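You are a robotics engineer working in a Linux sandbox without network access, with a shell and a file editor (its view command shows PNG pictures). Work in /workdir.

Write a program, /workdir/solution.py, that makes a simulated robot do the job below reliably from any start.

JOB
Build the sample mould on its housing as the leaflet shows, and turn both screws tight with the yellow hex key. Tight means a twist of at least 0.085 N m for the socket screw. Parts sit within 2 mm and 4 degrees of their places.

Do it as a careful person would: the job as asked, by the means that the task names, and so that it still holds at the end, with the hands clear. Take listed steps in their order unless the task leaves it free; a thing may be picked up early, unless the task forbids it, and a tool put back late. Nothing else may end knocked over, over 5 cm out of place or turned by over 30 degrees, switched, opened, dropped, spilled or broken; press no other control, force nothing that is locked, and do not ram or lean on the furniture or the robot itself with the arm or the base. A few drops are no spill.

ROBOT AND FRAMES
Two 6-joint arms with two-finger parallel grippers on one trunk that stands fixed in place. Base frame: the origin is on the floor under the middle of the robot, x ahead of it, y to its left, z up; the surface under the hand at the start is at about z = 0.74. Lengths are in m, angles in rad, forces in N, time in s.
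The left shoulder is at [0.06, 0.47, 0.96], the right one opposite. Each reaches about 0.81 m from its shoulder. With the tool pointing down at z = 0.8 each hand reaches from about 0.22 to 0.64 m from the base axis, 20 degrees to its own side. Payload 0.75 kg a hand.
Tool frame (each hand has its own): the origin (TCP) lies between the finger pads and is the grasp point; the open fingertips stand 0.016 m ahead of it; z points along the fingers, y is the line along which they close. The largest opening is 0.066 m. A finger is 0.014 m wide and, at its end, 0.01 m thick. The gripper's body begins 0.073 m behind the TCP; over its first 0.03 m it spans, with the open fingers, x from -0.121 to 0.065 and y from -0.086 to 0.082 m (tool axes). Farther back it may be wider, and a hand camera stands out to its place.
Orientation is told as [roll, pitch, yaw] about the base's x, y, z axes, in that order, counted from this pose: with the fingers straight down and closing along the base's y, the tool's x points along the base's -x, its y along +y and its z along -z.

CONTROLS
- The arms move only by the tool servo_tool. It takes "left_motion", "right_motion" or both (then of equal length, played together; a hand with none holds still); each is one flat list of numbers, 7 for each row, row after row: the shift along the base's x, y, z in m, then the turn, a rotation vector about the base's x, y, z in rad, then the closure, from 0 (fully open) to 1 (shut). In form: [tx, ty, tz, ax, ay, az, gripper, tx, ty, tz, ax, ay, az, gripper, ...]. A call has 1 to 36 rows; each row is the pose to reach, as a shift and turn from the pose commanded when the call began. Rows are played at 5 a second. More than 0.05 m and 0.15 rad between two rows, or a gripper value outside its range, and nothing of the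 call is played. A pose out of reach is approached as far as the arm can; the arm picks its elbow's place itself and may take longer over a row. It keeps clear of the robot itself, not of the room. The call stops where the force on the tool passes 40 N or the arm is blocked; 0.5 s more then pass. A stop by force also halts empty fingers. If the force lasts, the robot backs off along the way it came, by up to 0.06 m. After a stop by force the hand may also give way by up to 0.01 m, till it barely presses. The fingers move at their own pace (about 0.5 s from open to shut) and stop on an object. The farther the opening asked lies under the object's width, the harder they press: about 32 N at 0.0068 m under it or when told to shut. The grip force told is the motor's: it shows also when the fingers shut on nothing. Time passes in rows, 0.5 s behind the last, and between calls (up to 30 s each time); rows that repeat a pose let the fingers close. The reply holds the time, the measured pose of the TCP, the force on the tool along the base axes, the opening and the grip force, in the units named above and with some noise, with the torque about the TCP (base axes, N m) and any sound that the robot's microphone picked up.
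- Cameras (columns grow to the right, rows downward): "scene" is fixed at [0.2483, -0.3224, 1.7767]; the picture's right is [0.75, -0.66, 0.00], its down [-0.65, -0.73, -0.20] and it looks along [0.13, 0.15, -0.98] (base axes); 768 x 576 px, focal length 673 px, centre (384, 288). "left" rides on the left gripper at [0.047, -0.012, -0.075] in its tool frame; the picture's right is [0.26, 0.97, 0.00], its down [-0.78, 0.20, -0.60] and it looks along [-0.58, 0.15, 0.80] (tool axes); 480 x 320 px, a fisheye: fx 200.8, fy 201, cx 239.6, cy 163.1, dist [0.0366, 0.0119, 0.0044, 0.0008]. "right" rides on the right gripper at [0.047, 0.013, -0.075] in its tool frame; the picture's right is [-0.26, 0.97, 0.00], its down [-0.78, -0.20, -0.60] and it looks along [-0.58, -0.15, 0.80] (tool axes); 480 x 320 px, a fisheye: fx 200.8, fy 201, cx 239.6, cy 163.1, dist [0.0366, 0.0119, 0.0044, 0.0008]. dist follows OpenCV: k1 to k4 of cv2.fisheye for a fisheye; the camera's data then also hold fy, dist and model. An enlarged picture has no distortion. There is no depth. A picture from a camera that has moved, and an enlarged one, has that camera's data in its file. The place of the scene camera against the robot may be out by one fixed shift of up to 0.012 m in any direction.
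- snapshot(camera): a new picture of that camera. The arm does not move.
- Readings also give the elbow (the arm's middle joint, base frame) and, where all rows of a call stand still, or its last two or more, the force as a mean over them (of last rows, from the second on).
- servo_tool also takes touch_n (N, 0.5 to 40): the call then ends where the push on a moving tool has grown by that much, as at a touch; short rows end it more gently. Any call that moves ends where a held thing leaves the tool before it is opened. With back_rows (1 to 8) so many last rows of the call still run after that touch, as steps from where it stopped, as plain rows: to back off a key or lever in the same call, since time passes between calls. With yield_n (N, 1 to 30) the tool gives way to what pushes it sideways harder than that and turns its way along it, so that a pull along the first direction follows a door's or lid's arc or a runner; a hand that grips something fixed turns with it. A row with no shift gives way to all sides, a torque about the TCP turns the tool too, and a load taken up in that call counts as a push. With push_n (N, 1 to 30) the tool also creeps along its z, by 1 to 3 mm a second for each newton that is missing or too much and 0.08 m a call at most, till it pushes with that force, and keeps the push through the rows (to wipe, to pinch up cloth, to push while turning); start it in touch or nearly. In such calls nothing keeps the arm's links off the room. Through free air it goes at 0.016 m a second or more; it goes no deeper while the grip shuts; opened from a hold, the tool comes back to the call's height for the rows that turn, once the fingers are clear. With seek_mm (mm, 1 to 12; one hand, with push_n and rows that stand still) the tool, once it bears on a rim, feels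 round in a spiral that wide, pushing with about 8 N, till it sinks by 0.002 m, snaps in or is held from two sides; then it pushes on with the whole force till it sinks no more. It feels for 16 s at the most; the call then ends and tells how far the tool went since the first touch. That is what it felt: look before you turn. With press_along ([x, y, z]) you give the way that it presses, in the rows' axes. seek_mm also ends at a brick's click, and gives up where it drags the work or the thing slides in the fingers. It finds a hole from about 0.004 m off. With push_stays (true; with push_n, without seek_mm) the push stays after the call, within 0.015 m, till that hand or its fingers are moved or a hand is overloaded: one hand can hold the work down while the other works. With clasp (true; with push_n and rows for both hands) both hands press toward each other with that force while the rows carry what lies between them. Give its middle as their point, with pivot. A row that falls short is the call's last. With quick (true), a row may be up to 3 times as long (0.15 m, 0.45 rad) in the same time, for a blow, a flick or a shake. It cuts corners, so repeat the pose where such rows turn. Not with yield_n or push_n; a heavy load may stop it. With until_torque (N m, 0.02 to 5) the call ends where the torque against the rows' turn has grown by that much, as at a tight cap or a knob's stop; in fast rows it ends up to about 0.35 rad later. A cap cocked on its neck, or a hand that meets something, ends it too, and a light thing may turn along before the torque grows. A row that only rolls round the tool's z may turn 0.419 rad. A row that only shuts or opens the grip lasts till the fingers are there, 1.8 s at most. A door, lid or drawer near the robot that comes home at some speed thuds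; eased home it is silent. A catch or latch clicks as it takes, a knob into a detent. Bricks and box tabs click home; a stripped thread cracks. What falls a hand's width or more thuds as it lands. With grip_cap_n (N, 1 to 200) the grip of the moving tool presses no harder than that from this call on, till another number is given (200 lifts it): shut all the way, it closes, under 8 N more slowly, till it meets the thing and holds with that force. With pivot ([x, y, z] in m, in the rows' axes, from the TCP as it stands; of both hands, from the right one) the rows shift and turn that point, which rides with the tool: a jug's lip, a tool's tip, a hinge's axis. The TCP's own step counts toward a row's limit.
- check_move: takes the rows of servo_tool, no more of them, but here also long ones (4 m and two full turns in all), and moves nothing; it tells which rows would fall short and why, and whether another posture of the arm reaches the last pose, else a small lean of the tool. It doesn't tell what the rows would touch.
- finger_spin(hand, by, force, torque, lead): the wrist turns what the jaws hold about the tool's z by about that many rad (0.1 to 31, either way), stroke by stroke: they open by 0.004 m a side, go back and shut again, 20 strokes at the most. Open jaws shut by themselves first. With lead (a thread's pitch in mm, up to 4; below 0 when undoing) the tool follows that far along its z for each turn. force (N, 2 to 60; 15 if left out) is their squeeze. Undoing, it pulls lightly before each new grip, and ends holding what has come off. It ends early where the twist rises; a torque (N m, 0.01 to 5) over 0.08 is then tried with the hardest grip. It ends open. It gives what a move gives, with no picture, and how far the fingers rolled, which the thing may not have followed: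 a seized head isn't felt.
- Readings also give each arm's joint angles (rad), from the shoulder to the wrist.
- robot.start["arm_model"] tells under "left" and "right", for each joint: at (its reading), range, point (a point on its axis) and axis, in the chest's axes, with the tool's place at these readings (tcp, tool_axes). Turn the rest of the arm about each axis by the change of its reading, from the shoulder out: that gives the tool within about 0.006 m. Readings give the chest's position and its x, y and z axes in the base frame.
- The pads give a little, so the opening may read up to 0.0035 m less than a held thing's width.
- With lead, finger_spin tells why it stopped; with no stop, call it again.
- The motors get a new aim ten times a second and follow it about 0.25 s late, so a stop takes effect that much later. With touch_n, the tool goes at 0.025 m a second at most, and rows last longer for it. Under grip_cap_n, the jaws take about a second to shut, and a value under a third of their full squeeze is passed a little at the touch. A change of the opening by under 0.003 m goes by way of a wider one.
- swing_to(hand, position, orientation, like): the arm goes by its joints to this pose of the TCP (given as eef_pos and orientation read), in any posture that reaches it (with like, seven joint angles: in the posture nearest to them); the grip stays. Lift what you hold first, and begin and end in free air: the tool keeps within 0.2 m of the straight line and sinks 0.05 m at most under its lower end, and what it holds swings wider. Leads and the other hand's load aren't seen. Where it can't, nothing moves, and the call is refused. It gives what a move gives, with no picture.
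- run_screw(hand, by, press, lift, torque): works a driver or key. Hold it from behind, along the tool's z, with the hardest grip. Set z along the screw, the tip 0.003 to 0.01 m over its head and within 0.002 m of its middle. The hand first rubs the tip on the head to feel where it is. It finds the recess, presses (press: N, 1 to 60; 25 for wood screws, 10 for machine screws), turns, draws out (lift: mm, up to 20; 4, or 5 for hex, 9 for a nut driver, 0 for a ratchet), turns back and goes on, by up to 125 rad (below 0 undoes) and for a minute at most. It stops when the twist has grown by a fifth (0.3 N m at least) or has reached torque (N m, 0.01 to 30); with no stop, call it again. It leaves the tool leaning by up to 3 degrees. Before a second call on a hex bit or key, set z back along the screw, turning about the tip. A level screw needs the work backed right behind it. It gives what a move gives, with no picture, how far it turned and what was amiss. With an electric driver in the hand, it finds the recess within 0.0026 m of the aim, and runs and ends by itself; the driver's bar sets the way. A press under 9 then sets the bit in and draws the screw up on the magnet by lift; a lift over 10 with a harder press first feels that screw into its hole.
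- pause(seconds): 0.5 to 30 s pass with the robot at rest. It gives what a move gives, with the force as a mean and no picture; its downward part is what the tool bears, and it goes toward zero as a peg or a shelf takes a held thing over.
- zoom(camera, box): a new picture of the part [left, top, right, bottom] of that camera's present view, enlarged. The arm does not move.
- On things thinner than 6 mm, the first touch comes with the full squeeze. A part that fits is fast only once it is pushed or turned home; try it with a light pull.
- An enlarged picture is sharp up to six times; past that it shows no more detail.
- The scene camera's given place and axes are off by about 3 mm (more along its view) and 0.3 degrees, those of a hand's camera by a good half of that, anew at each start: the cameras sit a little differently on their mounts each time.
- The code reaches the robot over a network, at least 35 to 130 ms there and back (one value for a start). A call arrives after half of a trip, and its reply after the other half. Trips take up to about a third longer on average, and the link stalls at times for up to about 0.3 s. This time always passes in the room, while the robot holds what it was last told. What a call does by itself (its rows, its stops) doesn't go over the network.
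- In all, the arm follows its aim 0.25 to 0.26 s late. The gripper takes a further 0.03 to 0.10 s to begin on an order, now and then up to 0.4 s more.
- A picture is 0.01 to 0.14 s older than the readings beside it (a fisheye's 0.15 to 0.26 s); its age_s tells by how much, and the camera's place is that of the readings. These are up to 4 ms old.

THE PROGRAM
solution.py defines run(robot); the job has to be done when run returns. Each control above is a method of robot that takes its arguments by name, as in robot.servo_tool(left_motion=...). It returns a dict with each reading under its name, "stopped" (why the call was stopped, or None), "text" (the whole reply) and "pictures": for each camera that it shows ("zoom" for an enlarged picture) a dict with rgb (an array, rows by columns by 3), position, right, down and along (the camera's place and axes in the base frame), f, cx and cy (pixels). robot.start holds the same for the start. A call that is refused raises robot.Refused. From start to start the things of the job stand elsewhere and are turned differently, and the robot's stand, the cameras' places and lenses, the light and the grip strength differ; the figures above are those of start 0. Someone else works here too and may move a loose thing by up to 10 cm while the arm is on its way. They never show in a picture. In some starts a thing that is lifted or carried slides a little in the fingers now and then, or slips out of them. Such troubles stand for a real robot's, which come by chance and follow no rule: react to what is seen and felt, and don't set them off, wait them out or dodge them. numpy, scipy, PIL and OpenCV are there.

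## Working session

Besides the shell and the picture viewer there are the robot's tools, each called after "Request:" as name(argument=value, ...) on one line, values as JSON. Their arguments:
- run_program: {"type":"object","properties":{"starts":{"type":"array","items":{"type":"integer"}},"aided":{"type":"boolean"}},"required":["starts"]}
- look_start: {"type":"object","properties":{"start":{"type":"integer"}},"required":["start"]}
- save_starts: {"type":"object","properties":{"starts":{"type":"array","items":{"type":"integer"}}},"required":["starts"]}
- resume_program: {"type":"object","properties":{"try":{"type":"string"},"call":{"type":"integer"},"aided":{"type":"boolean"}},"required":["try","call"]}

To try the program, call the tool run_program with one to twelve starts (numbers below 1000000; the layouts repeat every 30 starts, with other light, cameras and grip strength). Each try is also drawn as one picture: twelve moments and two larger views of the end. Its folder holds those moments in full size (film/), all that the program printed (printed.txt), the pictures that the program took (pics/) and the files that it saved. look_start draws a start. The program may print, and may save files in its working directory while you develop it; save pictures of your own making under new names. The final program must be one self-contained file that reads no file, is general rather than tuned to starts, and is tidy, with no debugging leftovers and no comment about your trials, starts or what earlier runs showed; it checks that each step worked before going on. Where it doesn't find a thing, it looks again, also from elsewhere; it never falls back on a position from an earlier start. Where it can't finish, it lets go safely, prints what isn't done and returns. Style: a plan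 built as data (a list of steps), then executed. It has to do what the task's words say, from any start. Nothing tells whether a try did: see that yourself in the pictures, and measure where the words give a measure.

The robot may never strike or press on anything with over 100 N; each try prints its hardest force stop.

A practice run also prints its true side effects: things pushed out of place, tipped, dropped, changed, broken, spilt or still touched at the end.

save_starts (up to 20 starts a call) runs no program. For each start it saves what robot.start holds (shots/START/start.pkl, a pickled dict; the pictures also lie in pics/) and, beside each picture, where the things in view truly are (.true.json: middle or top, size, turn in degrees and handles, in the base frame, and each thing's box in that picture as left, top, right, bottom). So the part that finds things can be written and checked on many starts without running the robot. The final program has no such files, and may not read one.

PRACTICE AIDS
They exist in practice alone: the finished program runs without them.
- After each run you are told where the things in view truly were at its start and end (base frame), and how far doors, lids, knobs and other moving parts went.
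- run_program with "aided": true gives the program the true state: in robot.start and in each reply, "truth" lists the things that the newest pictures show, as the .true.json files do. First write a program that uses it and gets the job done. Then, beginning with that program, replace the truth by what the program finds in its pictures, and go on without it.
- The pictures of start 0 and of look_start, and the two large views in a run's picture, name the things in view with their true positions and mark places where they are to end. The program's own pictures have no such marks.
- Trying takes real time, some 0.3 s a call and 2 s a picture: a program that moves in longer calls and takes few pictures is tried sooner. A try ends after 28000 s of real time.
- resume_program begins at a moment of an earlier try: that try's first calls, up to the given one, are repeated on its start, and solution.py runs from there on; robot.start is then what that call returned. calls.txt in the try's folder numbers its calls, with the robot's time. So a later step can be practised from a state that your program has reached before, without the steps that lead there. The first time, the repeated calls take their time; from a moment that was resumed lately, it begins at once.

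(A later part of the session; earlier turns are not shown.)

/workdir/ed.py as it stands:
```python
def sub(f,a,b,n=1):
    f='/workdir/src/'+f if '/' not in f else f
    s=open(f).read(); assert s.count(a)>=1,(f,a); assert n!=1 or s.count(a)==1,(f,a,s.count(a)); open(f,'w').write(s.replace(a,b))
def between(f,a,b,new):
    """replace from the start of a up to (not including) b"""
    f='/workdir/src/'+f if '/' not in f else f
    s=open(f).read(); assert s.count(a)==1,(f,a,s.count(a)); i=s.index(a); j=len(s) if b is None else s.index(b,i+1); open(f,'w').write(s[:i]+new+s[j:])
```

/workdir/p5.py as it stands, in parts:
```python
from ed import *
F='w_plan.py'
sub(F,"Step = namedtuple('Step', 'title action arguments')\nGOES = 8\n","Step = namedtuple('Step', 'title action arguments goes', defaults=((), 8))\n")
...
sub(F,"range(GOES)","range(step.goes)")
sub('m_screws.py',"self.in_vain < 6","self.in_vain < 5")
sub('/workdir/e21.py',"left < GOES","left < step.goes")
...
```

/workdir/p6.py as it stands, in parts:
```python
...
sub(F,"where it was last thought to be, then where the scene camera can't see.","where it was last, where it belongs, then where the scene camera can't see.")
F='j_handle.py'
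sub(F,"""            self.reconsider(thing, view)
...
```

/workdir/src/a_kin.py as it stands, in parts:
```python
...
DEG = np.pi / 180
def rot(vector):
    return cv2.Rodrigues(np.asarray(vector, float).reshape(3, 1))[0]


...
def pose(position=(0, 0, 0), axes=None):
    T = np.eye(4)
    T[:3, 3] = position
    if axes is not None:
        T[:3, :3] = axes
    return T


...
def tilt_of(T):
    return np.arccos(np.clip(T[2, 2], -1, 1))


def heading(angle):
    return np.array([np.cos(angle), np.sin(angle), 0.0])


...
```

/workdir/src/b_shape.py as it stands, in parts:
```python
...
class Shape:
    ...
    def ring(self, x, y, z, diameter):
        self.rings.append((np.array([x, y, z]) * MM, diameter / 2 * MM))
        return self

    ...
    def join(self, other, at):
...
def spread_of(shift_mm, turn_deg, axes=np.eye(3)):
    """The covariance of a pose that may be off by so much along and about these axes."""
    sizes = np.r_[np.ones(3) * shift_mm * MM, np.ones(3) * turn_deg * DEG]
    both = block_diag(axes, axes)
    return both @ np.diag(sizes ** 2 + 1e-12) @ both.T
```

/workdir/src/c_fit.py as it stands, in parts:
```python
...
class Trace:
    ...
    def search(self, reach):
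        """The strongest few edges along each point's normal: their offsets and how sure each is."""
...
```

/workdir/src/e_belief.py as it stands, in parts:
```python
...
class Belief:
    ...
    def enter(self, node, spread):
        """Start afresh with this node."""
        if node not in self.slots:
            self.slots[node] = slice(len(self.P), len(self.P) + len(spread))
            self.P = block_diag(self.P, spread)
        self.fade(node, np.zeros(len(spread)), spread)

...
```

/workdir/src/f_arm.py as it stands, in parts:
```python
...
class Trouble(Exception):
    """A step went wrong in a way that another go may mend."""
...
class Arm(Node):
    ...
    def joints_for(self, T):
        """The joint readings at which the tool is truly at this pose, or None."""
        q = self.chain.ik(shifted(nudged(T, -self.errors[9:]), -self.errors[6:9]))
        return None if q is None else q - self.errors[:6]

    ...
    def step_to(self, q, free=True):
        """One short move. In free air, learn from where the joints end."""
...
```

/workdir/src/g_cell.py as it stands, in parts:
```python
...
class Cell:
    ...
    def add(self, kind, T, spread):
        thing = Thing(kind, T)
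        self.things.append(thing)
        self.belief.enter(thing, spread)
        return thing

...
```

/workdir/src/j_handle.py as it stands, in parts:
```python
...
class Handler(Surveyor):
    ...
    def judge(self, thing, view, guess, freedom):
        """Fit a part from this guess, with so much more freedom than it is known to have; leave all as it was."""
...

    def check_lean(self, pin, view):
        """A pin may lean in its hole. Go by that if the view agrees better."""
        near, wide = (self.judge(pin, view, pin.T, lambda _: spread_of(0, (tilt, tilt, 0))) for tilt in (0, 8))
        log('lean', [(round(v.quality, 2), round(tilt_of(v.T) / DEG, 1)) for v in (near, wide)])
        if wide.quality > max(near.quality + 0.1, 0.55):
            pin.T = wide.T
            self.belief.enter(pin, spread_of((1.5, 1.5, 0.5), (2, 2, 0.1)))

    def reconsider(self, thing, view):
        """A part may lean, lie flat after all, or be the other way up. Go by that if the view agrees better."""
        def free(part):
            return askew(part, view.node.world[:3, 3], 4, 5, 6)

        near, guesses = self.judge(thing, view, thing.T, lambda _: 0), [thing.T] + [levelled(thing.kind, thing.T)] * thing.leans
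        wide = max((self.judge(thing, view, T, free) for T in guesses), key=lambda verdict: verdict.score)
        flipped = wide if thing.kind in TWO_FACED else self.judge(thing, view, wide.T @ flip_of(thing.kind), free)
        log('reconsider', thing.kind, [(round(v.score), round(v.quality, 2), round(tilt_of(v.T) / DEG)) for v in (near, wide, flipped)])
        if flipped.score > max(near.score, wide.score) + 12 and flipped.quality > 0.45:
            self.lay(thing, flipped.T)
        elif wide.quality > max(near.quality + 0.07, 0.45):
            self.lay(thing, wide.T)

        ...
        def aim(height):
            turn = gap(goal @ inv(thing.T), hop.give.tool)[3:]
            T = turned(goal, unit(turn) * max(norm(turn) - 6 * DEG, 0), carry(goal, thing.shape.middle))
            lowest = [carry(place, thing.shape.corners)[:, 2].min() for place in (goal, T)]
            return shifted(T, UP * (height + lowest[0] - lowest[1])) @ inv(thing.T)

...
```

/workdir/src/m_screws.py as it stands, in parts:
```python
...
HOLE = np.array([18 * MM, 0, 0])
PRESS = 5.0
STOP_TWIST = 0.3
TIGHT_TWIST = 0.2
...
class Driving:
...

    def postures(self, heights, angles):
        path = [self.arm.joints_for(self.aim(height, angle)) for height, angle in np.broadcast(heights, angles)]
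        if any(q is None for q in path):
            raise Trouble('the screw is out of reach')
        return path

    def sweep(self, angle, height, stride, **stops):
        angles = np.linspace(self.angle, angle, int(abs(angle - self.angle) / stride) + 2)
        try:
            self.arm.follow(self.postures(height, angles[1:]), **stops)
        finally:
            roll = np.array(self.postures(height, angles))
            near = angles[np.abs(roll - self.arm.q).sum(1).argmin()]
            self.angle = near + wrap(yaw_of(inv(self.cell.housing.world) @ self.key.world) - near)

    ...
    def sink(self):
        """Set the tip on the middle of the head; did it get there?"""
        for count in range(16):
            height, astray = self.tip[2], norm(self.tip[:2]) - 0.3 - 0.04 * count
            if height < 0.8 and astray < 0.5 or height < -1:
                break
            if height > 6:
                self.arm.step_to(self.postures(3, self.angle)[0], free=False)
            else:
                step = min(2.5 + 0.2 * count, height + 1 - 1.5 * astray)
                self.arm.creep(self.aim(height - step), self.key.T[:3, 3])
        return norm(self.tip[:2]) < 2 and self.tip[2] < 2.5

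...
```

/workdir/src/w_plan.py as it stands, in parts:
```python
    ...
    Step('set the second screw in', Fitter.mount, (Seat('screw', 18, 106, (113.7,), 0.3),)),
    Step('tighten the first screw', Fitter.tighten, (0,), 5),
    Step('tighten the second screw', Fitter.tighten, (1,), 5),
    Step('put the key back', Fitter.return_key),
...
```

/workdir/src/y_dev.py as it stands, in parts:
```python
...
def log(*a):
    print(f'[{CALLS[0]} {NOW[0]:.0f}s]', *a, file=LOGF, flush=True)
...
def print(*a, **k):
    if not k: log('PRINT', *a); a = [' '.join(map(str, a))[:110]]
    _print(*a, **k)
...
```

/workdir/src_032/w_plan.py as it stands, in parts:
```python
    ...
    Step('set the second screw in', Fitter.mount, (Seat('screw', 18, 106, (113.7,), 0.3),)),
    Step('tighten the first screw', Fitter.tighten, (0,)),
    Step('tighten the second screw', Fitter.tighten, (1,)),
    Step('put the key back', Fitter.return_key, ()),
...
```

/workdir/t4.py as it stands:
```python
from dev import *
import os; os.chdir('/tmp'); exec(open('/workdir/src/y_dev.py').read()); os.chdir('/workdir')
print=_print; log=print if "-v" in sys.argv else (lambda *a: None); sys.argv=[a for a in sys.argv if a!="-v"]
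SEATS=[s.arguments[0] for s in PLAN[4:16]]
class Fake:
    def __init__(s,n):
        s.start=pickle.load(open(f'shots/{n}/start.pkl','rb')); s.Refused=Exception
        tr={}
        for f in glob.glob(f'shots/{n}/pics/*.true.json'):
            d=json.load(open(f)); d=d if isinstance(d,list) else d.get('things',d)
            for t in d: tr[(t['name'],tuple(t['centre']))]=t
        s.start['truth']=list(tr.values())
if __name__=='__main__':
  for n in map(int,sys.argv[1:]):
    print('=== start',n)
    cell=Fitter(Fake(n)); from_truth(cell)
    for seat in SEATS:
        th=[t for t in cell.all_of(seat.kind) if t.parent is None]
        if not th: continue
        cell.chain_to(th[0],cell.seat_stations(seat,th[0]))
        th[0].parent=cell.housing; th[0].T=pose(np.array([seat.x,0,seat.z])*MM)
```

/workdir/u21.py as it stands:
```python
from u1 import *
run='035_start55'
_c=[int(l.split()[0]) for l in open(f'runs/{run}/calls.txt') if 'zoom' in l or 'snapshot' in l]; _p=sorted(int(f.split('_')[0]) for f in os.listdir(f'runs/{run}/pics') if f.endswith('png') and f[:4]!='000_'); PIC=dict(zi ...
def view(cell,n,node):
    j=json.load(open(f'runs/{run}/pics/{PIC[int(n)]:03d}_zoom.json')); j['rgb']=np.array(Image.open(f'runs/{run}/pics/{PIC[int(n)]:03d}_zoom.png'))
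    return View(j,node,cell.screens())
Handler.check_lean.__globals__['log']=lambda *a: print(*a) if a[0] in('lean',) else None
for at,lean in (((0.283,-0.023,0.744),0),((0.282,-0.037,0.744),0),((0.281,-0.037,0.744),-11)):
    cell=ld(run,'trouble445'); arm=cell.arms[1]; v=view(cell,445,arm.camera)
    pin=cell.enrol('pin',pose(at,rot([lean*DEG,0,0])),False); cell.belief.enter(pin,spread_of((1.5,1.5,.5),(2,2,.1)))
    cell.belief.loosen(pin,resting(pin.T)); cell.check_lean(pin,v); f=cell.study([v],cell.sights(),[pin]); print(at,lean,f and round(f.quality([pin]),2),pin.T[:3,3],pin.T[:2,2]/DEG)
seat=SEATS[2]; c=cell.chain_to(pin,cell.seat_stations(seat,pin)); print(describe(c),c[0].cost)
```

```bash
cd /workdir && cp -r src bak/src_036pre && cat > p8.py <<'E'
from ed import *
between('m_screws.py','    def postures(self, heights, angles):','    def sweep(self','''    def posture(self, height, angle):
        """The joint readings for this aim or, at the end of the arm's reach, for a heading a little further in."""
        inward = np.sign((self.first + self.last) / 2 - angle) * DEG
        for turn in range(16):
            q = self.arm.joints_for(self.aim(height, angle + turn * inward))
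            if q is not None and q[2] > self.arm.chain.crook + LEAST_BEND:
                return q
        raise Trouble('the screw is out of reach')

    def postures(self, heights, angles):
        return [self.posture(height, angle) for height, angle in np.broadcast(heights, angles)]

''')
sub('m_screws.py','self.arm.step_to(self.postures(3, self.angle)[0], free=False)','self.arm.step_to(self.posture(3, self.angle), free=False)')
sub('m_screws.py','PRESS = 5.0\n','LEAST_BEND = 0.24\nPRESS = 5.0\n')
sub('w_plan.py',"Fitter.tighten, (0,), 5)","Fitter.tighten, (0,))")
sub('w_plan.py',"Fitter.tighten, (1,), 5)","Fitter.tighten, (1,))")
between('j_handle.py','    def check_lean(self','    def reconsider(self','''    def check_lean(self, pin, view):
        """A pin may lean in its hole. Go by that if the view agrees better."""
        near = self.judge(pin, view, pin.T, lambda _: 0)
        leans = [pose(pin.T[:3, 3], rot(heading(bearing) * 9 * DEG)) for bearing in np.arange(6) * 60 * DEG if near.quality < 0.7]
        wide = max((self.judge(pin, view, T, lambda _: spread_of(0, (4, 4, 0))) for T in [pin.T] + leans),
                   key=lambda verdict: verdict.quality)
        log('lean', [(round(v.quality, 2), round(tilt_of(v.T) / DEG, 1)) for v in (near, wide)])
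        if wide.quality > max(near.quality + 0.12, 0.55):
            pin.T = wide.T
            self.belief.enter(pin, spread_of((1.5, 1.5, 0.5), (2, 2, 0.1)))

''')
E
cat ed.py; python3 p8.py; sed -n 66,84p src/m_screws.py; OMP_NUM_THREADS=1 python3 u21.py
```

```text
def sub(f,a,b,n=1):
    f='/workdir/src/'+f if '/' not in f else f
    s=open(f).read(); assert s.count(a)>=1,(f,a); assert n!=1 or s.count(a)==1,(f,a,s.count(a)); open(f,'w').write(s.replace(a,b))
def between(f,a,b,new):
    """replace from the start of a up to (not including) b"""
    f='/workdir/src/'+f if '/' not in f else f
    s=open(f).read(); assert s.count(a)==1,(f,a,s.count(a)); i=s.index(a); j=len(s) if b is None else s.index(b,i+1); open(f,'w').write(s[:i]+new+s[j:])
        place = flat((self.head + UP * height) * MM, self.angle if angle is None else angle)
        return self.cell.housing.world @ place @ inv(self.key.T)

    def posture(self, height, angle):
        """The joint readings for this aim or, at the end of the arm's reach, for a heading a little further in."""
        inward = np.sign((self.first + self.last) / 2 - angle) * DEG
        for turn in range(16):
            q = self.arm.joints_for(self.aim(height, angle + turn * inward))
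            if q is not None and q[2] > self.arm.chain.crook + LEAST_BEND:
                return q
        raise Trouble('the screw is out of reach')

    def postures(self, heights, angles):
        return [self.posture(height, angle) for height, angle in np.broadcast(heights, angles)]

    def sweep(self, angle, height, stride, **stops):
        angles = np.linspace(self.angle, angle, int(abs(angle - self.angle) / stride) + 2)
        try:
            self.arm.follow(self.postures(height, angles[1:]), **stops)
lean [(np.float64(0.82), np.float64(7.6)), (np.float64(0.83), np.float64(8.0))]
(0.283, -0.023, 0.744) 0 None [ 0.283 -0.023  0.744] [0. 0.]
lean [(np.float64(0.42), np.float64(2.9)), (np.float64(0.85), np.float64(11.9))]
(0.282, -0.037, 0.744) 0 0.86 [ 0.28   -0.038   0.7437] [ 1.9708 11.9304]
lean [(np.float64(0.86), np.float64(12.0)), (np.float64(0.85), np.float64(11.9))]
(0.281, -0.037, 0.744) -11 0.85 [ 0.2799 -0.038   0.7439] [ 1.9555 11.8901]
right G[1.0, 0.0, 63.0] [0.28, -0.04] dir[0.01, -0.04, -1.0] op20 -> [0.45, -0.19] dir[0.0, 0.17, -0.98] op13 6.713984646528564
```

```bash
cd /workdir && diff -r bak/src_035 src | head -150; cat src/g_survey.py
```

```text
diff -r bak/src_035/e_search.py src/e_search.py
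15a16
> PIN_ASLANT = pose((0, 0, 0), rot([9 * DEG, 0, 0]))
163c164,166
<                 yield carry(thing.world, np.array(places) * MM), attitudes[:1], everywhere, -0.2
---
>                 yield carry(thing.world, np.array(places) * MM), attitudes[:1], everywhere, -0.35
>                 if kind == 'pin':
>                     yield carry(thing.world, np.array(places) * MM), [PIN_ASLANT], everywhere, -0.2
209c212
<     def appraise(self, probe, known, step, free, likeness, fallen):
---
>     def appraise(self, probe, known, step, free, likeness, fallen, berthed):
211,213c214,216
<         tipped, back = tilt_of(probe.T) > 0.05, probe.T[:3, :3].T
<         spread = spread_of((step / MM, step / MM, 0.1 + tipped), (0.1 + 4 * tipped, 0.1 + 4 * tipped,
<                                                                  min(step / probe.shape.radius / DEG, 12)), back)
---
>         tipped, slack = tilt_of(probe.T) > 0.05, 1 if berthed and probe.kind == 'pin' else step / MM
>         turn = 0.1 + 4 * tipped, 0.1 + 4 * tipped, min(step / probe.shape.radius / DEG, 12)
>         spread = spread_of((slack, slack, 0.1 + tipped), turn, probe.T[:3, :3].T)
250c253,254
<                     worth = self.appraise(probe, known, step, counted if doubt > 0 and not fallen else free, likeness, fallen)
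---
>                     unclaimed = counted if doubt > 0 and not fallen else free
>                     worth = self.appraise(probe, known, step, unclaimed, likeness, fallen, doubt < 0)
252c256,257
<                     options.append((worth - doubt - (0.02 if fallen else 0.06) * tilt_of(T) - sunk / 0.03, probe.T))
---
>                     odd = 0.2 * (kind == 'pin' and doubt >= 0 and tilt_of(T) < 0.4)
>                     options.append((worth - doubt - odd - (0.02 if fallen else 0.06) * tilt_of(T) - sunk / 0.03, probe.T))
diff -r bak/src_035/g_survey.py src/g_survey.py
53c53
<         lying = kind in ROUND and tilt_of(T) > 0.2 and abs(gap_below) < 4 * MM
---
>         lying = kind in ROUND and tilt_of(T) > 0.4 and abs(gap_below) < 4 * MM
55c55
<         T = lain_down(kind, T) if lying else shifted(T, -UP * gap_below * (abs(gap_below) < 3 * MM))
---
>         T = lain_down(kind, T) if lying else shifted(T, -UP * gap_below * (abs(gap_below) < 2 * MM or abs(gap_below) < 3 * MM and kind not in BERTHS))
132c132
<         """Look for what is wanted and missing: where it was last thought to be, then where the scene camera can't see."""
---
>         """Look for what is wanted and missing: where it was last, where it belongs, then where the scene camera can't see."""
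136,138c136,140
<         lost = [at * [1, 1, 0] + UP * TABLE for kind, at in self.letdowns[::-1] if kind in wanted and kind in self.missing()]
<         for point in lost[:2] + sorted(points, key=lambda point: -self.unseen(point + around).mean()):
<             if set(wanted) & set(self.missing()):
---
>         wanted = set(wanted) & set(self.missing())
>         lost = [at * [1, 1, 0] + UP * TABLE for kind, at in self.letdowns[::-1] if kind in wanted]
>         racks = [rack.world[:3, 3] for kind in wanted & set(BERTHS) for rack in self.all_of(BERTHS[kind][0])]
>         for point in lost[:2] + racks + sorted(points, key=lambda point: -self.unseen(point + around).mean()):
>             if wanted & set(self.missing()):
diff -r bak/src_035/j_handle.py src/j_handle.py
200a201,202
>         elif afresh and thing.kind == 'pin' and tilt_of(thing.world) < 0.4:
>             self.check_lean(thing, view)
206a209,229
>     def judge(self, thing, view, guess, freedom):
>         """Fit a part from this guess, with so much more freedom than it is known to have; leave all as it was."""
>         known, thing.T = thing.T, guess
>         fit = self.belief.fit([view], [thing], self.things)
>         fit.prior[:6, :6] += freedom(thing)
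>         T = fit.run(1500).things[0].T
>         fit.undo()
>         thing.T = known
>         return Verdict(fit.support.get(thing, 0) - 0.45 * fit.seen.get(thing, 0) + 3 * T[2, 2], fit.quality(), T)
> 
>     def check_lean(self, pin, view):
>         """A pin may lean in its hole. Go by that if the view agrees better."""
>         near = self.judge(pin, view, pin.T, lambda _: 0)
>         leans = [pose(pin.T[:3, 3], rot(heading(bearing) * 9 * DEG)) for bearing in np.arange(6) * 60 * DEG if near.quality < 0.7]
>         wide = max((self.judge(pin, view, T, lambda _: spread_of(0, (4, 4, 0))) for T in [pin.T] + leans),
>                    key=lambda verdict: verdict.quality)
>         log('lean', [(round(v.quality, 2), round(tilt_of(v.T) / DEG, 1)) for v in (near, wide)])
>         if wide.quality > max(near.quality + 0.12, 0.55):
>             pin.T = wide.T
>             self.belief.enter(pin, spread_of((1.5, 1.5, 0.5), (2, 2, 0.1)))
> 
209,218c232,233
<         known = thing.T
< 
<         def judge(guess, freedom):
<             thing.T = guess
<             fit = self.belief.fit([view], [thing], self.things)
<             fit.prior[:6, :6] += freedom * askew(thing, view.node.world[:3, 3], 4, 5, 6)
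<             T = fit.run(1500).things[0].T
<             fit.undo()
<             thing.T = known
<             return Verdict(fit.support.get(thing, 0) - 0.45 * fit.seen.get(thing, 0) + 3 * T[2, 2], fit.quality(), T)
---
>         def free(part):
>             return askew(part, view.node.world[:3, 3], 4, 5, 6)
220,222c235,237
<         near = judge(known, 0)
<         wide = max((judge(T, 1) for T in [known] + [levelled(thing.kind, known)] * thing.leans), key=lambda v: v.score)
<         flipped = wide if thing.kind in TWO_FACED else judge(wide.T @ flip_of(thing.kind), 1)
---
>         near, guesses = self.judge(thing, view, thing.T, lambda _: 0), [thing.T] + [levelled(thing.kind, thing.T)] * thing.leans
>         wide = max((self.judge(thing, view, T, free) for T in guesses), key=lambda verdict: verdict.score)
>         flipped = wide if thing.kind in TWO_FACED else self.judge(thing, view, wide.T @ flip_of(thing.kind), free)
diff -r bak/src_035/m_screws.py src/m_screws.py
10a11
> LEAST_BEND = 0.24
67a69,77
>     def posture(self, height, angle):
>         """The joint readings for this aim or, at the end of the arm's reach, for a heading a little further in."""
>         inward = np.sign((self.first + self.last) / 2 - angle) * DEG
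>         for turn in range(16):
>             q = self.arm.joints_for(self.aim(height, angle + turn * inward))
>             if q is not None and q[2] > self.arm.chain.crook + LEAST_BEND:
>                 return q
>         raise Trouble('the screw is out of reach')
> 
69,72c79
<         path = [self.arm.joints_for(self.aim(height, angle)) for height, angle in np.broadcast(heights, angles)]
<         if any(q is None for q in path):
<             raise Trouble('the screw is out of reach')
<         return path
---
>         return [self.posture(height, angle) for height, angle in np.broadcast(heights, angles)]
111c118
<                 self.arm.step_to(self.postures(3, self.angle)[0], free=False)
---
>                 self.arm.step_to(self.posture(3, self.angle), free=False)
diff -r bak/src_035/w_plan.py src/w_plan.py
24,25c24,25
<     Step('tighten the first screw', Fitter.tighten, (0,), 5),
<     Step('tighten the second screw', Fitter.tighten, (1,), 5),
---
>     Step('tighten the first screw', Fitter.tighten, (0,)),
>     Step('tighten the second screw', Fitter.tighten, (1,)),


# ---------------------------------------------------------------- keeping track of the things

FOUND = 0.68
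IN_STAND = spread_of((1, 1, 0.3), (1.5, 1.5, 2))


class Surveyor(Cell):
    """Finds the things, at first and whenever one has gone astray."""

    def __init__(self, robot):
        super().__init__(robot)
        self.letdowns, self.scanned, self.stocked, self.fruitless = [], None, False, Counter()

    @property
    def area(self):
        if not self.all_of('housing'):
            return (0.3, 1.0), (-0.5, 0.45)
        return np.maximum(self.housing.middle[:2, None] + BENCH, [[PLATFORM.corners[:, 0].max() + self.base_shift[0]], [-np.inf]])

    def missing(self):
        return [kind for kind, sort in SORTS.items() for _ in range(sort.count - len(self.all_of(kind)))]

    def forget(self, thing, doubted=True):
        self.things.remove(thing)
        if doubted:
            self.letdowns.append((thing.kind, thing.middle))

    def scan(self):
        """The scene camera's whole view, pieced together from enlarged pictures."""
        whole = self.robot.snapshot(camera='scene')['pictures']['scene']
        rgb = cv2.resize(np.asarray(whole['rgb'])[..., :3], None, fx=4, fy=4, interpolation=cv2.INTER_CUBIC)
        height, width = np.array(rgb.shape[:2]) // 4
        for row, column in product(range(4), repeat=2):
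            box = [int(v) // 4 for v in (column * width, row * height, (column + 1) * width, (row + 1) * height)]
            tile = np.asarray(self.robot.zoom(camera='scene', box=box)['pictures']['zoom']['rgb'])[..., :3]
            tile = cv2.resize(tile, (int(width), int(height)))
            part = rgb[row * height:(row + 1) * height, column * width:(column + 1) * width]
            part[:] = np.clip(tile * np.median((part[::8, ::8] + 1.0) / (tile[::8, ::8] + 1.0)), 0, 255)
        picture = dict(rgb=rgb, f=4 * whole['f'], cx=4 * whole['cx'], cy=4 * whole['cy'])
        return View(picture, self.scene, self.screens() + [(PLATFORM, pose(self.base_shift - [0.012, 0, 0]))])

    def lay(self, thing, T):
        """Take up a new pose for a part that may have tumbled."""
        T = face_up(thing.kind, T)
        flat_down = lies_flat(thing.kind, T)
        thing.T = levelled(thing.kind, T) if flat_down else T
        self.belief.enter(thing, spread_of((5, 5, 0.05), (0.1, 0.1, 3), T[:3, :3].T) if flat_down else spread_of(4, 3))

    def enrol(self, kind, T, fallen):
        gap_below = carry(T, SHAPES[kind].corners)[:, 2].min() - TABLE
        lying = kind in ROUND and tilt_of(T) > 0.4 and abs(gap_below) < 4 * MM
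        unsure = not lying and (tilt_of(T) > 0.1 or kind in BERTHS)
        T = lain_down(kind, T) if lying else shifted(T, -UP * gap_below * (abs(gap_below) < 2 * MM or abs(gap_below) < 3 * MM and kind not in BERTHS))
        thing = self.add(kind, T, spread_of((20, 20, 0.05 + 0.5 * unsure), (0.05 + 2 * unsure, 0.05 + 2 * unsure, 4), T[:3, :3].T))
        if fallen:
            self.lay(thing, T)
        if kind == 'key' and tilt_of(T) < 0.2 and self.all_of('key stand'):
            thing.parent = self.all_of('key stand')[0]
            thing.T = flat(UP * 4 * MM, yaw_of(inv(thing.parent.world) @ T))
            self.belief.enter(thing, IN_STAND)
        return thing

    def likeliest(self, search, kind, fallen):
        """The best guess at a missing thing. From afar, places that have let a close look down count less."""
        letdowns = [at for other, at in self.letdowns if other == kind and search.view.node is self.scene]
        options = [(worth - sum(0.25 for at in letdowns if norm(at - carry(T, SHAPES[kind].middle)) < 0.015), T, fallen)
                   for worth, T in search.find(kind, self.things, fallen)]
        best = max(options + [(0, None, fallen)], key=lambda option: option[0])
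        log('seek', kind, fallen, np.round(sorted([o[0] for o in options])[::-1][:3], 2), None if best[1] is None else (np.round(best[1][:3, 3], 3), round(yaw_of(best[1]) / DEG), round(tilt_of(best[1]) / DEG)))
        return best

    def seek(self, view, area=None):
        """Search a view for the things that are missing. After fruitless searches a fainter likeness will do."""
        search, known = Search(view, self.area if area is None else area), len(self.things)
        for kind in self.missing():
            search.area = self.area if area is None else area
            best = self.likeliest(search, kind, False)
            if kind in BLOCKS and best[0] < (1.0 if self.stocked else FOUND):
                best = max(best, self.likeliest(search, kind, True), key=lambda option: option[0])
            if best[0] > FOUND - 0.05 * min(self.fruitless[kind], 3):
                self.enrol(kind, *best[1:])
        if len(self.things) > known:
            self.belief.absorb(self.belief.fit([search.coarse], self.sights(), self.things).fine((4, 3)))

    def check_loose(self, view):
        """Forget the things that this view should show and doesn't; were there any?"""
        known = len(self.things)
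        for thing in [t for t in self.things if t.kind == 'leaflet' or t.parent is None and not t.fixed]:
            fit = self.belief.fit([view.around(thing.corners, 30)], [thing], self.things).run()
            fit.undo()
            if fit.seen.get(thing, 0) > 60 and fit.quality() < 0.4:
                self.things.remove(thing)
        return len(self.things) < known

    def survey(self):
        for arm in self.arms:
            self.park(arm)
        earlier, self.scanned = self.scanned, self.scan()
        if self.missing():
            self.seek(self.scanned)
        if earlier and self.check_loose(self.scanned):
            self.seek(self.scanned)
        self.look_round(['housing'])

    def unseen(self, points):
        view = self.scanned
        return ~(view.inside(view.project(points)[0], 40) & view.clear(points, self.things))

    def hover_over(self, marks):
        """Aim the nearer hand's camera at these marks, from high enough to miss unknown things; return its arm or None."""
        arm = min(self.arms, key=lambda arm: norm(arm.chain.shoulder - marks.mean(0)))
        self.park(arm.other)
        T = self.vantage(arm, marks, [], TABLE + 0.1)
        if T is None:
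            return None
        self.travel(arm, T)
        arm.mishaps.append(T)
        return arm

    def look_at(self, point):
        """Search the table round a point with a hand's camera."""
        marks = point + box_corners((-0.08, 0, 0.08), (-0.08, 0, 0.08), (0,))
        arm = self.hover_over(marks)
        if arm:
            view = self.hand_view(arm, np.vstack([marks, marks + UP * 0.05]), 15)
            self.study([view], self.sights())
            self.seek(view, np.clip(point[:2, None] + np.array([-0.11, 0.11]), *np.transpose(self.area)[..., None]))

    def look_round(self, wanted):
        """Look for what is wanted and missing: where it was last, where it belongs, then where the scene camera can't see."""
        (x0, x1), (y0, y1) = self.area
        points = box_corners(np.linspace(x0 + 0.07, x1 - 0.2, 3), np.linspace(y0 + 0.08, y1 - 0.08, 7), (TABLE,))
        around = box_corners(np.linspace(-0.07, 0.07, 5), np.linspace(-0.07, 0.07, 5), (0.01,))
        wanted = set(wanted) & set(self.missing())
        lost = [at * [1, 1, 0] + UP * TABLE for kind, at in self.letdowns[::-1] if kind in wanted]
        racks = [rack.world[:3, 3] for kind in wanted & set(BERTHS) for rack in self.all_of(BERTHS[kind][0])]
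        for point in lost[:2] + racks + sorted(points, key=lambda point: -self.unseen(point + around).mean()):
            if wanted & set(self.missing()):
                self.look_at(point)

    def take_stock(self):
        """Look for every thing, and make sure of those that the job cannot start without."""
        self.stocked = True
        self.look_round(SORTS)
        lacking = [kind for kind in self.missing() if kind in FURNITURE + ('key',)]
        if lacking:
            raise Trouble('not to be seen: ' + ', '.join(lacking))

    def find(self, kind):
        """Make sure that the things of this kind are known. Those that were hidden may show by now."""
        if self.missing():
            self.survey()
            self.look_round([kind])
            self.fruitless[kind] += kind in self.missing()
```

```bash
cd /workdir && cat > mkfinal.py <<'E'
import glob,re
out=[]
for f in sorted(glob.glob('/workdir/src/[a-w]_*.py')):
    for l in open(f):
        if re.match(r'\s*(log\(|self\.state\()',l): continue
        out.append(l)
open('/workdir/final.py','w').write(''.join(out))
E
python3 mkfinal.py && python3 -m py_compile final.py && wc final.py; python3 -m pyflakes final.py 2>&1 | head; cat smoke.py | head -60; (OMP_NUM_THREADS=1 python3 smoke.py 1 0 0 > sm1.txt 2>&1 &) ; (OMP_NUM_THREADS=1 python3 smoke.py 25 1 0.02 > sm2.txt 2>&1 &) ; nproc
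```

```text
  2978  17821 148112 final.py
python3.13: No module named pyflakes
"""Runs the whole plan against a toy robot with made-up perception, only to find exceptions. usage: smoke.py LAYOUT SEED FAILRATE"""
from t4 import *
import t4, sys, builtins; _p = builtins.print; _seek, _scan, _zoom = t4._seek, t4._scan, t4._zoom
n, seed, P = int(sys.argv[1]), int(sys.argv[2]), float(sys.argv[3]); rng = np.random.default_rng(seed)
G = sys.modules['t4'].__dict__; D = Fitter.mount.__globals__
class Refused(Exception): pass
class Toy(Fake):
    def __init__(s, n):
        super().__init__(n); s.Refused = Refused; s.block = {}; s.n = 0; s.tz = 0; s.w = dict(left=WIDEST, right=WIDEST); s.driving = None; s.truth = None
    def reply(s, stopped=None):
        s.n += 1; CALLS[0] = s.n; r = dict(stopped=stopped, text='', pictures={})
        for a in s.cell.arms:
            T = a.chain.fk(s.q[a.side]); k = a.side
            r.update({k + '_eef_pos': T[:3, 3], k + '_orientation': Rotation.from_matrix(T[:3, :3] @ TOOL_DOWN).as_euler('xyz'), k + '_joint angles': np.insert(s.q[k], 2, 0), k + '_grip_width': s.w[k], k + '_wrist_force': np.zeros(3), k + '_torque': UP * s.tz})
        return r
    def move(s, a, c):
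        b = a.band(s.q[a.side]) - a.learnt; s.q[a.side] = np.clip(s.q[a.side], c + b[0], c + b[1])
    def servo_tool(s, **k):
        a = s.cell.arms['right_motion' in k]; m = np.reshape(k[a.side + '_motion'], (-1, 7)); assert np.isfinite(m).all() and len(m) <= 36
        s.move(a, a.command); o = (1 - m[-1, 6]) * WIDEST
        if o > s.block.get(a.side, 0) + .002: s.block[a.side] = 0
        if a.held and a.held.kind != 'key' and len(m) > 6 and rng.random() < P * 3: s.block[a.side] = 0; s.fall(a.held)
        s.w[a.side] = max(o, s.block.get(a.side, 0)); s.tz = 0
        if a.press and s.driving.turns_left < .02: s.tz = 1; return s.reply('torque' if 'until_torque' in k else None)
        return s.reply('force' if rng.random() < P / 10 else None)
    def fall(s, t):
        for _ in range(100):
            at = t.middle * [1, 1, 0] + UP * TABLE + np.r_[rng.normal(size=2) * .06, 0]
            A = leanings_of(t.kind) if t.kind in BLOCKS else attitudes_of(t.kind); A = A[rng.integers(len(A))] if rng.random() < .5 else np.eye(4)
            T = flat(at, rng.random() * 6) @ A
            if s.cell.obstacles([t], 0).room([(t.shape, T)], .01) > 0.002: break
        t.fell = T
    def swing_to(s, hand, like, **k):
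        s.move(s.cell.arms[hand == 'right'], np.delete(like, 2)); return s.reply('force' if rng.random() < P / 20 else None)
    def snapshot(s, camera):
        r = s.reply(); r['pictures']['scene'] = s.start['pictures']['scene']; return r
    def zoom(s, camera, box):
        r = s.reply(); r['pictures']['zoom'] = dict(rgb=np.full((576, 768, 3), 100, np.uint8), f=500, cx=384, cy=288); return r
toy = Toy(n); cell = toy.cell = Fitter(toy); toy.q = {a.side: a.q.copy() for a in cell.arms}; from_truth(cell); GONE = []
def fine(s, *a, **k):
    q = .2 if rng.random() < P else .8 + .1 * rng.random()
    s.seen = dict.fromkeys(s.things, 200); s.support = dict.fromkeys(s.things, 200 * q); s.covariance = s.prior * .5; return s
Fit.run = Fit.fine = fine
_rec = Handler.reconsider
def rec(s, thing, view):
    T = thing.T; _rec(s, thing, view)
    if rng.random() > P: thing.T = T
Handler.reconsider = rec
class Things(list):
    def remove(s, t):
        super().remove(t)
        if not getattr(t, 'ghost', 0): GONE.append((t.kind, getattr(t, 'fell', t.world)))
cell.things = Things(cell.things)
def find(s, kind, known, fallen=False):
    for k, (kk, T) in enumerate(GONE):
        if kk == kind and rng.random() < .7: GONE.pop(k); return [(1.1, T)]
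    return []
Search.find = find
_th = Handler.take_hold
def th(s, thing, hop):
2
```

```bash
cd /workdir && ls runs/035_start44 runs/035_start44/film | head -70; ls runs | tail -12
```

```text
runs/035_start44:
calls.txt
ck_0.pkl
ck_1.pkl
ck_10.pkl
ck_11.pkl
ck_12.pkl
ck_13.pkl
ck_14.pkl
ck_15.pkl
ck_16.pkl
ck_17.pkl
ck_18.pkl
ck_19.pkl
ck_2.pkl
ck_3.pkl
ck_4.pkl
ck_5.pkl
ck_6.pkl
ck_7.pkl
ck_8.pkl
ck_9.pkl
ck_trouble1403.pkl
ck_trouble1671.pkl
ck_trouble2009.pkl
film
film.png
log.txt
ov
pics
printed.txt
rec.pkl
solution.py

runs/035_start44/film:
00_0s.png
01_76s.png
02_173s.png
03_266s.png
04_421s.png
05_649s.png
06_994s.png
07_1225s.png
08_1508s.png
09_1815s.png
10_2395s.png
11_2694s.png
033_start50
033_start54
033_start907
035_start44
035_start48
035_start49
035_start53
035_start55
035_start56
035_start57
035_start84
035_start97
```

View /workdir/runs/035_start49/film.png

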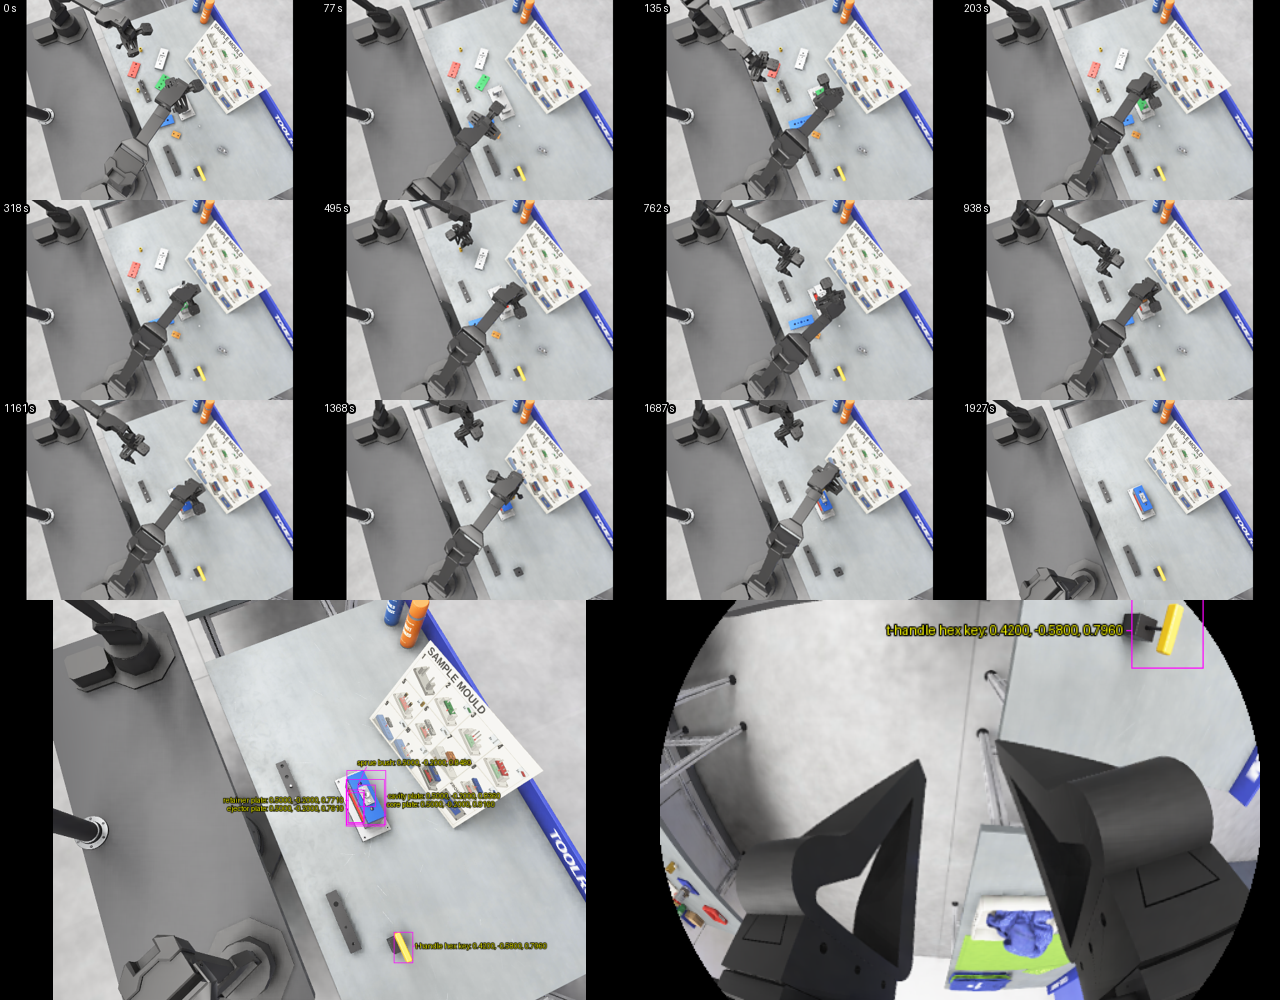

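View /workdir/runs/035_start44/film.png

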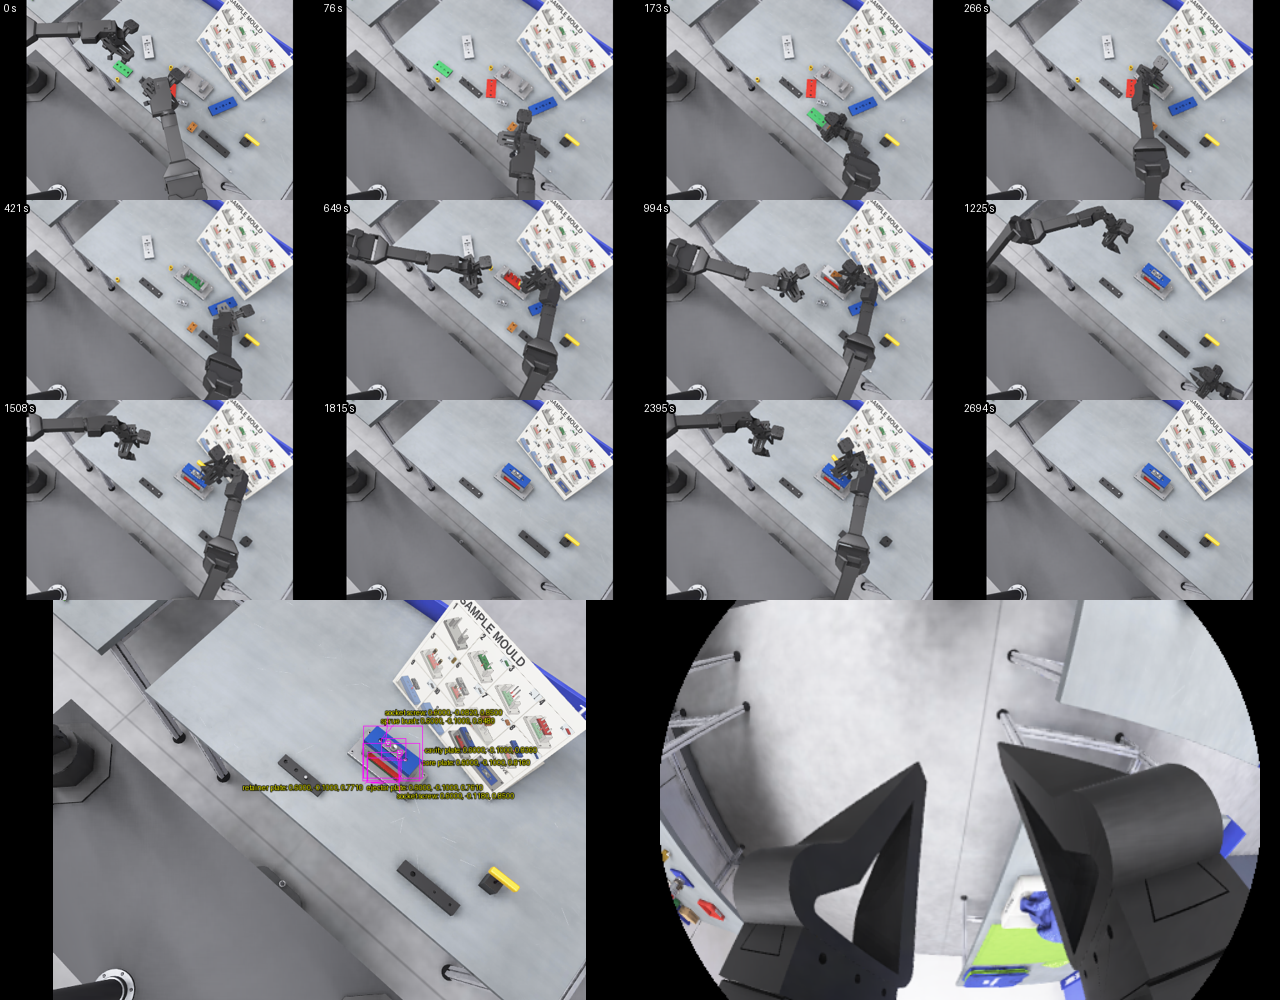

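```bash
cd /workdir && python3 - <<'E'
from PIL import Image
import glob
fs=sorted(glob.glob('runs/035_start44/film/*.png'))
ims=[Image.open(f) for f in fs]; print(ims[0].size)
W,H=ims[0].size
cx,cy=int((282-53)/533*W),int((883-600)/400*H)
out=Image.new('RGB',(4*300,3*240))
for k,im in enumerate(ims):
    out.paste(im.crop((cx-50,cy-40,cx+50,cy+40)).resize((300,240),Image.BICUBIC),((k%4)*300,(k//4)*240))
out.save('v/ring.png')
E
cat sm1.txt sm2.txt | tail; cat runs/035_start44/printed.txt
```

```text
(640, 400)
get to know the left arm True 29 1s
get to know the right arm True 40 2s
find every part True 40 2s
mount the ejector plate True 157 6s
stand the first ejector pin True 222 11s
stand the second ejector pin True 287 15s
survey the table True 19 2s
get to know the left arm True 29 2s
get to know the right arm True 40 3s
find every part True 109 11s
1403 tighten the first screw the key has slid in the fingers
1671 tighten the second screw the screw is out of reach
2009 tighten the second screw the screw is out of reach
The mould is built and both screws are tight.
calls 2169 time 2694 cpu 565
```

View /workdir/v/ring.png

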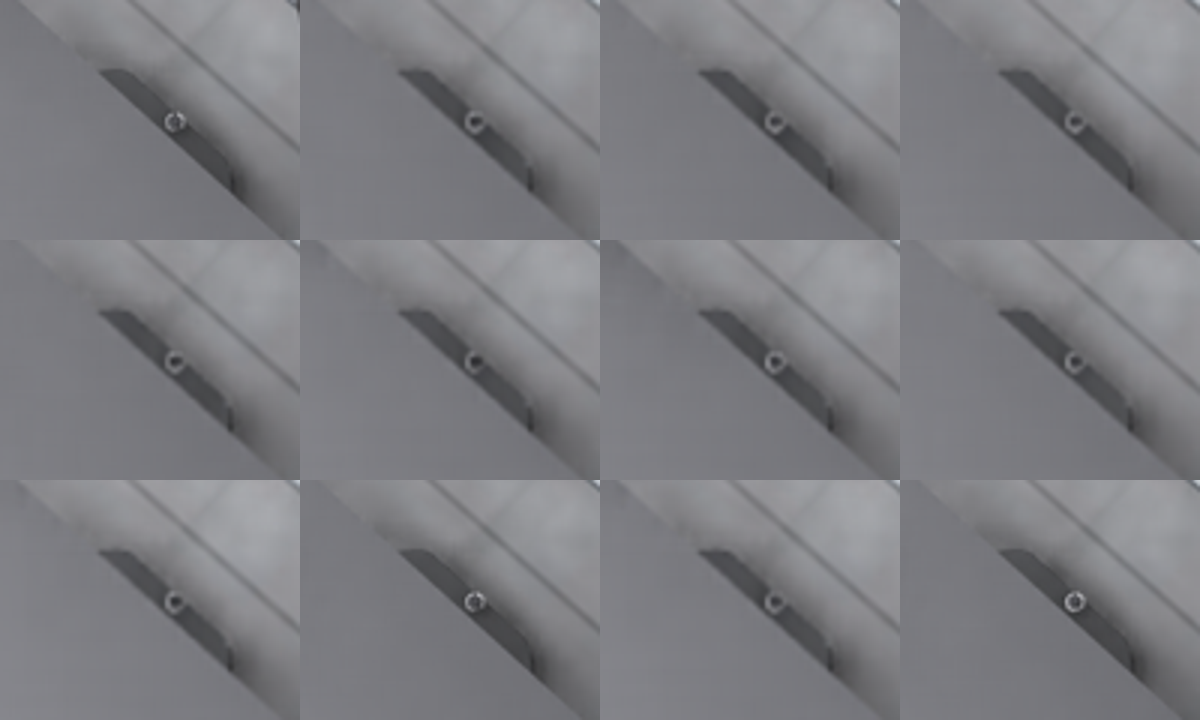

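```bash
cd /workdir && cat > lint.py <<'E'
import ast,sys,re,collections,builtins
src=open(sys.argv[1]).read(); tree=ast.parse(src)
loads=collections.Counter(); attrs=collections.Counter(); aload=collections.Counter()
for n in ast.walk(tree):
    if isinstance(n,ast.Name) and isinstance(n.ctx,ast.Load): loads[n.id]+=1
    if isinstance(n,ast.Attribute):
        (aload if isinstance(n.ctx,ast.Load) else attrs)[n.attr]+=1
top=set()
for n in tree.body:
    names=[]
    if isinstance(n,(ast.FunctionDef,ast.ClassDef)): names=[n.name]
    elif isinstance(n,ast.Assign): names=[x.id for t in n.targets for x in ast.walk(t) if isinstance(x,ast.Name)]
    elif isinstance(n,(ast.Import,ast.ImportFrom)): names=[(a.asname or a.name).split('.')[0] for a in n.names]
    for x in names:
        if x in top: print('twice',x)
        top.add(x)
        if not loads[x] and x!='run': print('unused top',x)
    if isinstance(n,ast.ClassDef):
        for m in n.body:
            if isinstance(m,ast.FunctionDef) and not m.name.startswith('__') and not aload[m.name]: print('unused method',n.name,m.name)
for a in attrs:
    if not aload[a]: print('attr never read',a)
for f in ast.walk(tree):
    if isinstance(f,ast.FunctionDef):
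        st={x.id for x in ast.walk(f) if isinstance(x,ast.Name) and isinstance(x.ctx,ast.Store)}|{a.arg for a in f.args.args}
        ld={x.id for x in ast.walk(f) if isinstance(x,ast.Name) and isinstance(x.ctx,ast.Load)}
        for x in st-ld-{'_','self'}: print('unused local',f.name,x)
import symtable
def walk(t):
    for s in t.get_symbols():
        if s.is_global() and s.is_referenced() and s.get_name() not in top and not hasattr(builtins,s.get_name()): print('UNDEFINED',t.get_name(),s.get_name())
    for c in t.get_children(): walk(c)
walk(symtable.symtable(src,'f','exec'))
print('long lines',[(i+1,len(l)) for i,l in enumerate(src.split('\n')) if len(l)>132])
print('comments',[l.strip() for l in src.split('\n') if '#' in l and '# ----' not in l])
print('self attrs unknown', {a for a in aload if re.search(r'self\.'+a+r'\b',src) and a not in attrs and not re.search(r'def '+a+r'\b|^    '+a+' = ',src,re.M)})
E
python3 lint.py final.py; head -40 final.py; grep -n "print\|open(\|truth\|import" final.py
```

```text
unused method View on_plane
UNDEFINED top tilt
UNDEFINED top x
UNDEFINED top z
long lines [(1675, 150)]
comments ['# The parts that may tumble into any attitude, and the height at which their outline is much the same either way up.', "# How many there are, their hue in degrees (or 'dark' or 'grey'), their turns of symmetry, and whether they tip over.", '# -- moving', '# -- looking', '# Two faces to press on: their heading, distance, half length and heights, and how low the fingertips may end.', "# A part's place in the housing's axes, and the heights of its foot at which it meets something on its way; in mm."]
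self attrs unknown set()
from collections import Counter, namedtuple
from contextlib import suppress
from functools import cached_property, lru_cache
from itertools import groupby, product

import cv2
import numpy as np
from scipy.linalg import block_diag
from scipy.spatial import ConvexHull
from scipy.spatial.transform import Rotation

# ---------------------------------------------------------------- rigid motions

UP = np.array([0.0, 0.0, 1.0])
TOOL_DOWN = np.diag([-1.0, 1.0, -1.0])
MM = 0.001
DEG = np.pi / 180


def rot(vector):
    return cv2.Rodrigues(np.asarray(vector, float).reshape(3, 1))[0]


def rotvec(matrix):
    return Rotation.from_matrix(matrix[:3, :3]).as_rotvec()


def pose(position=(0, 0, 0), axes=None):
    T = np.eye(4)
    T[:3, 3] = position
    if axes is not None:
        T[:3, :3] = axes
    return T


def flat(position, yaw):
    return pose(position, rot(UP * yaw))


def inv(T):
1:from collections import Counter, namedtuple
2:from contextlib import suppress
3:from functools import cached_property, lru_cache
4:from itertools import groupby, product
6:import cv2
7:import numpy as np
8:from scipy.linalg import block_diag
9:from scipy.spatial import ConvexHull
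10:from scipy.spatial.transform import Rotation
1020:        unprinted = 1 - self.cover([(t.shape, t.world) for t in known if t.kind == 'leaflet'], 0.02)
1021:        spots = self.promising(kind, self.grid(step), likeness * unprinted * (self.busy * free if grey else 1), 150)
2966:            print(f'Trouble at "{step.title}": {trouble}')
2976:            print('Not done:', '; '.join(left.title for left in PLAN[number:]))
2978:    print('The mould is built and both screws are tight.')
```

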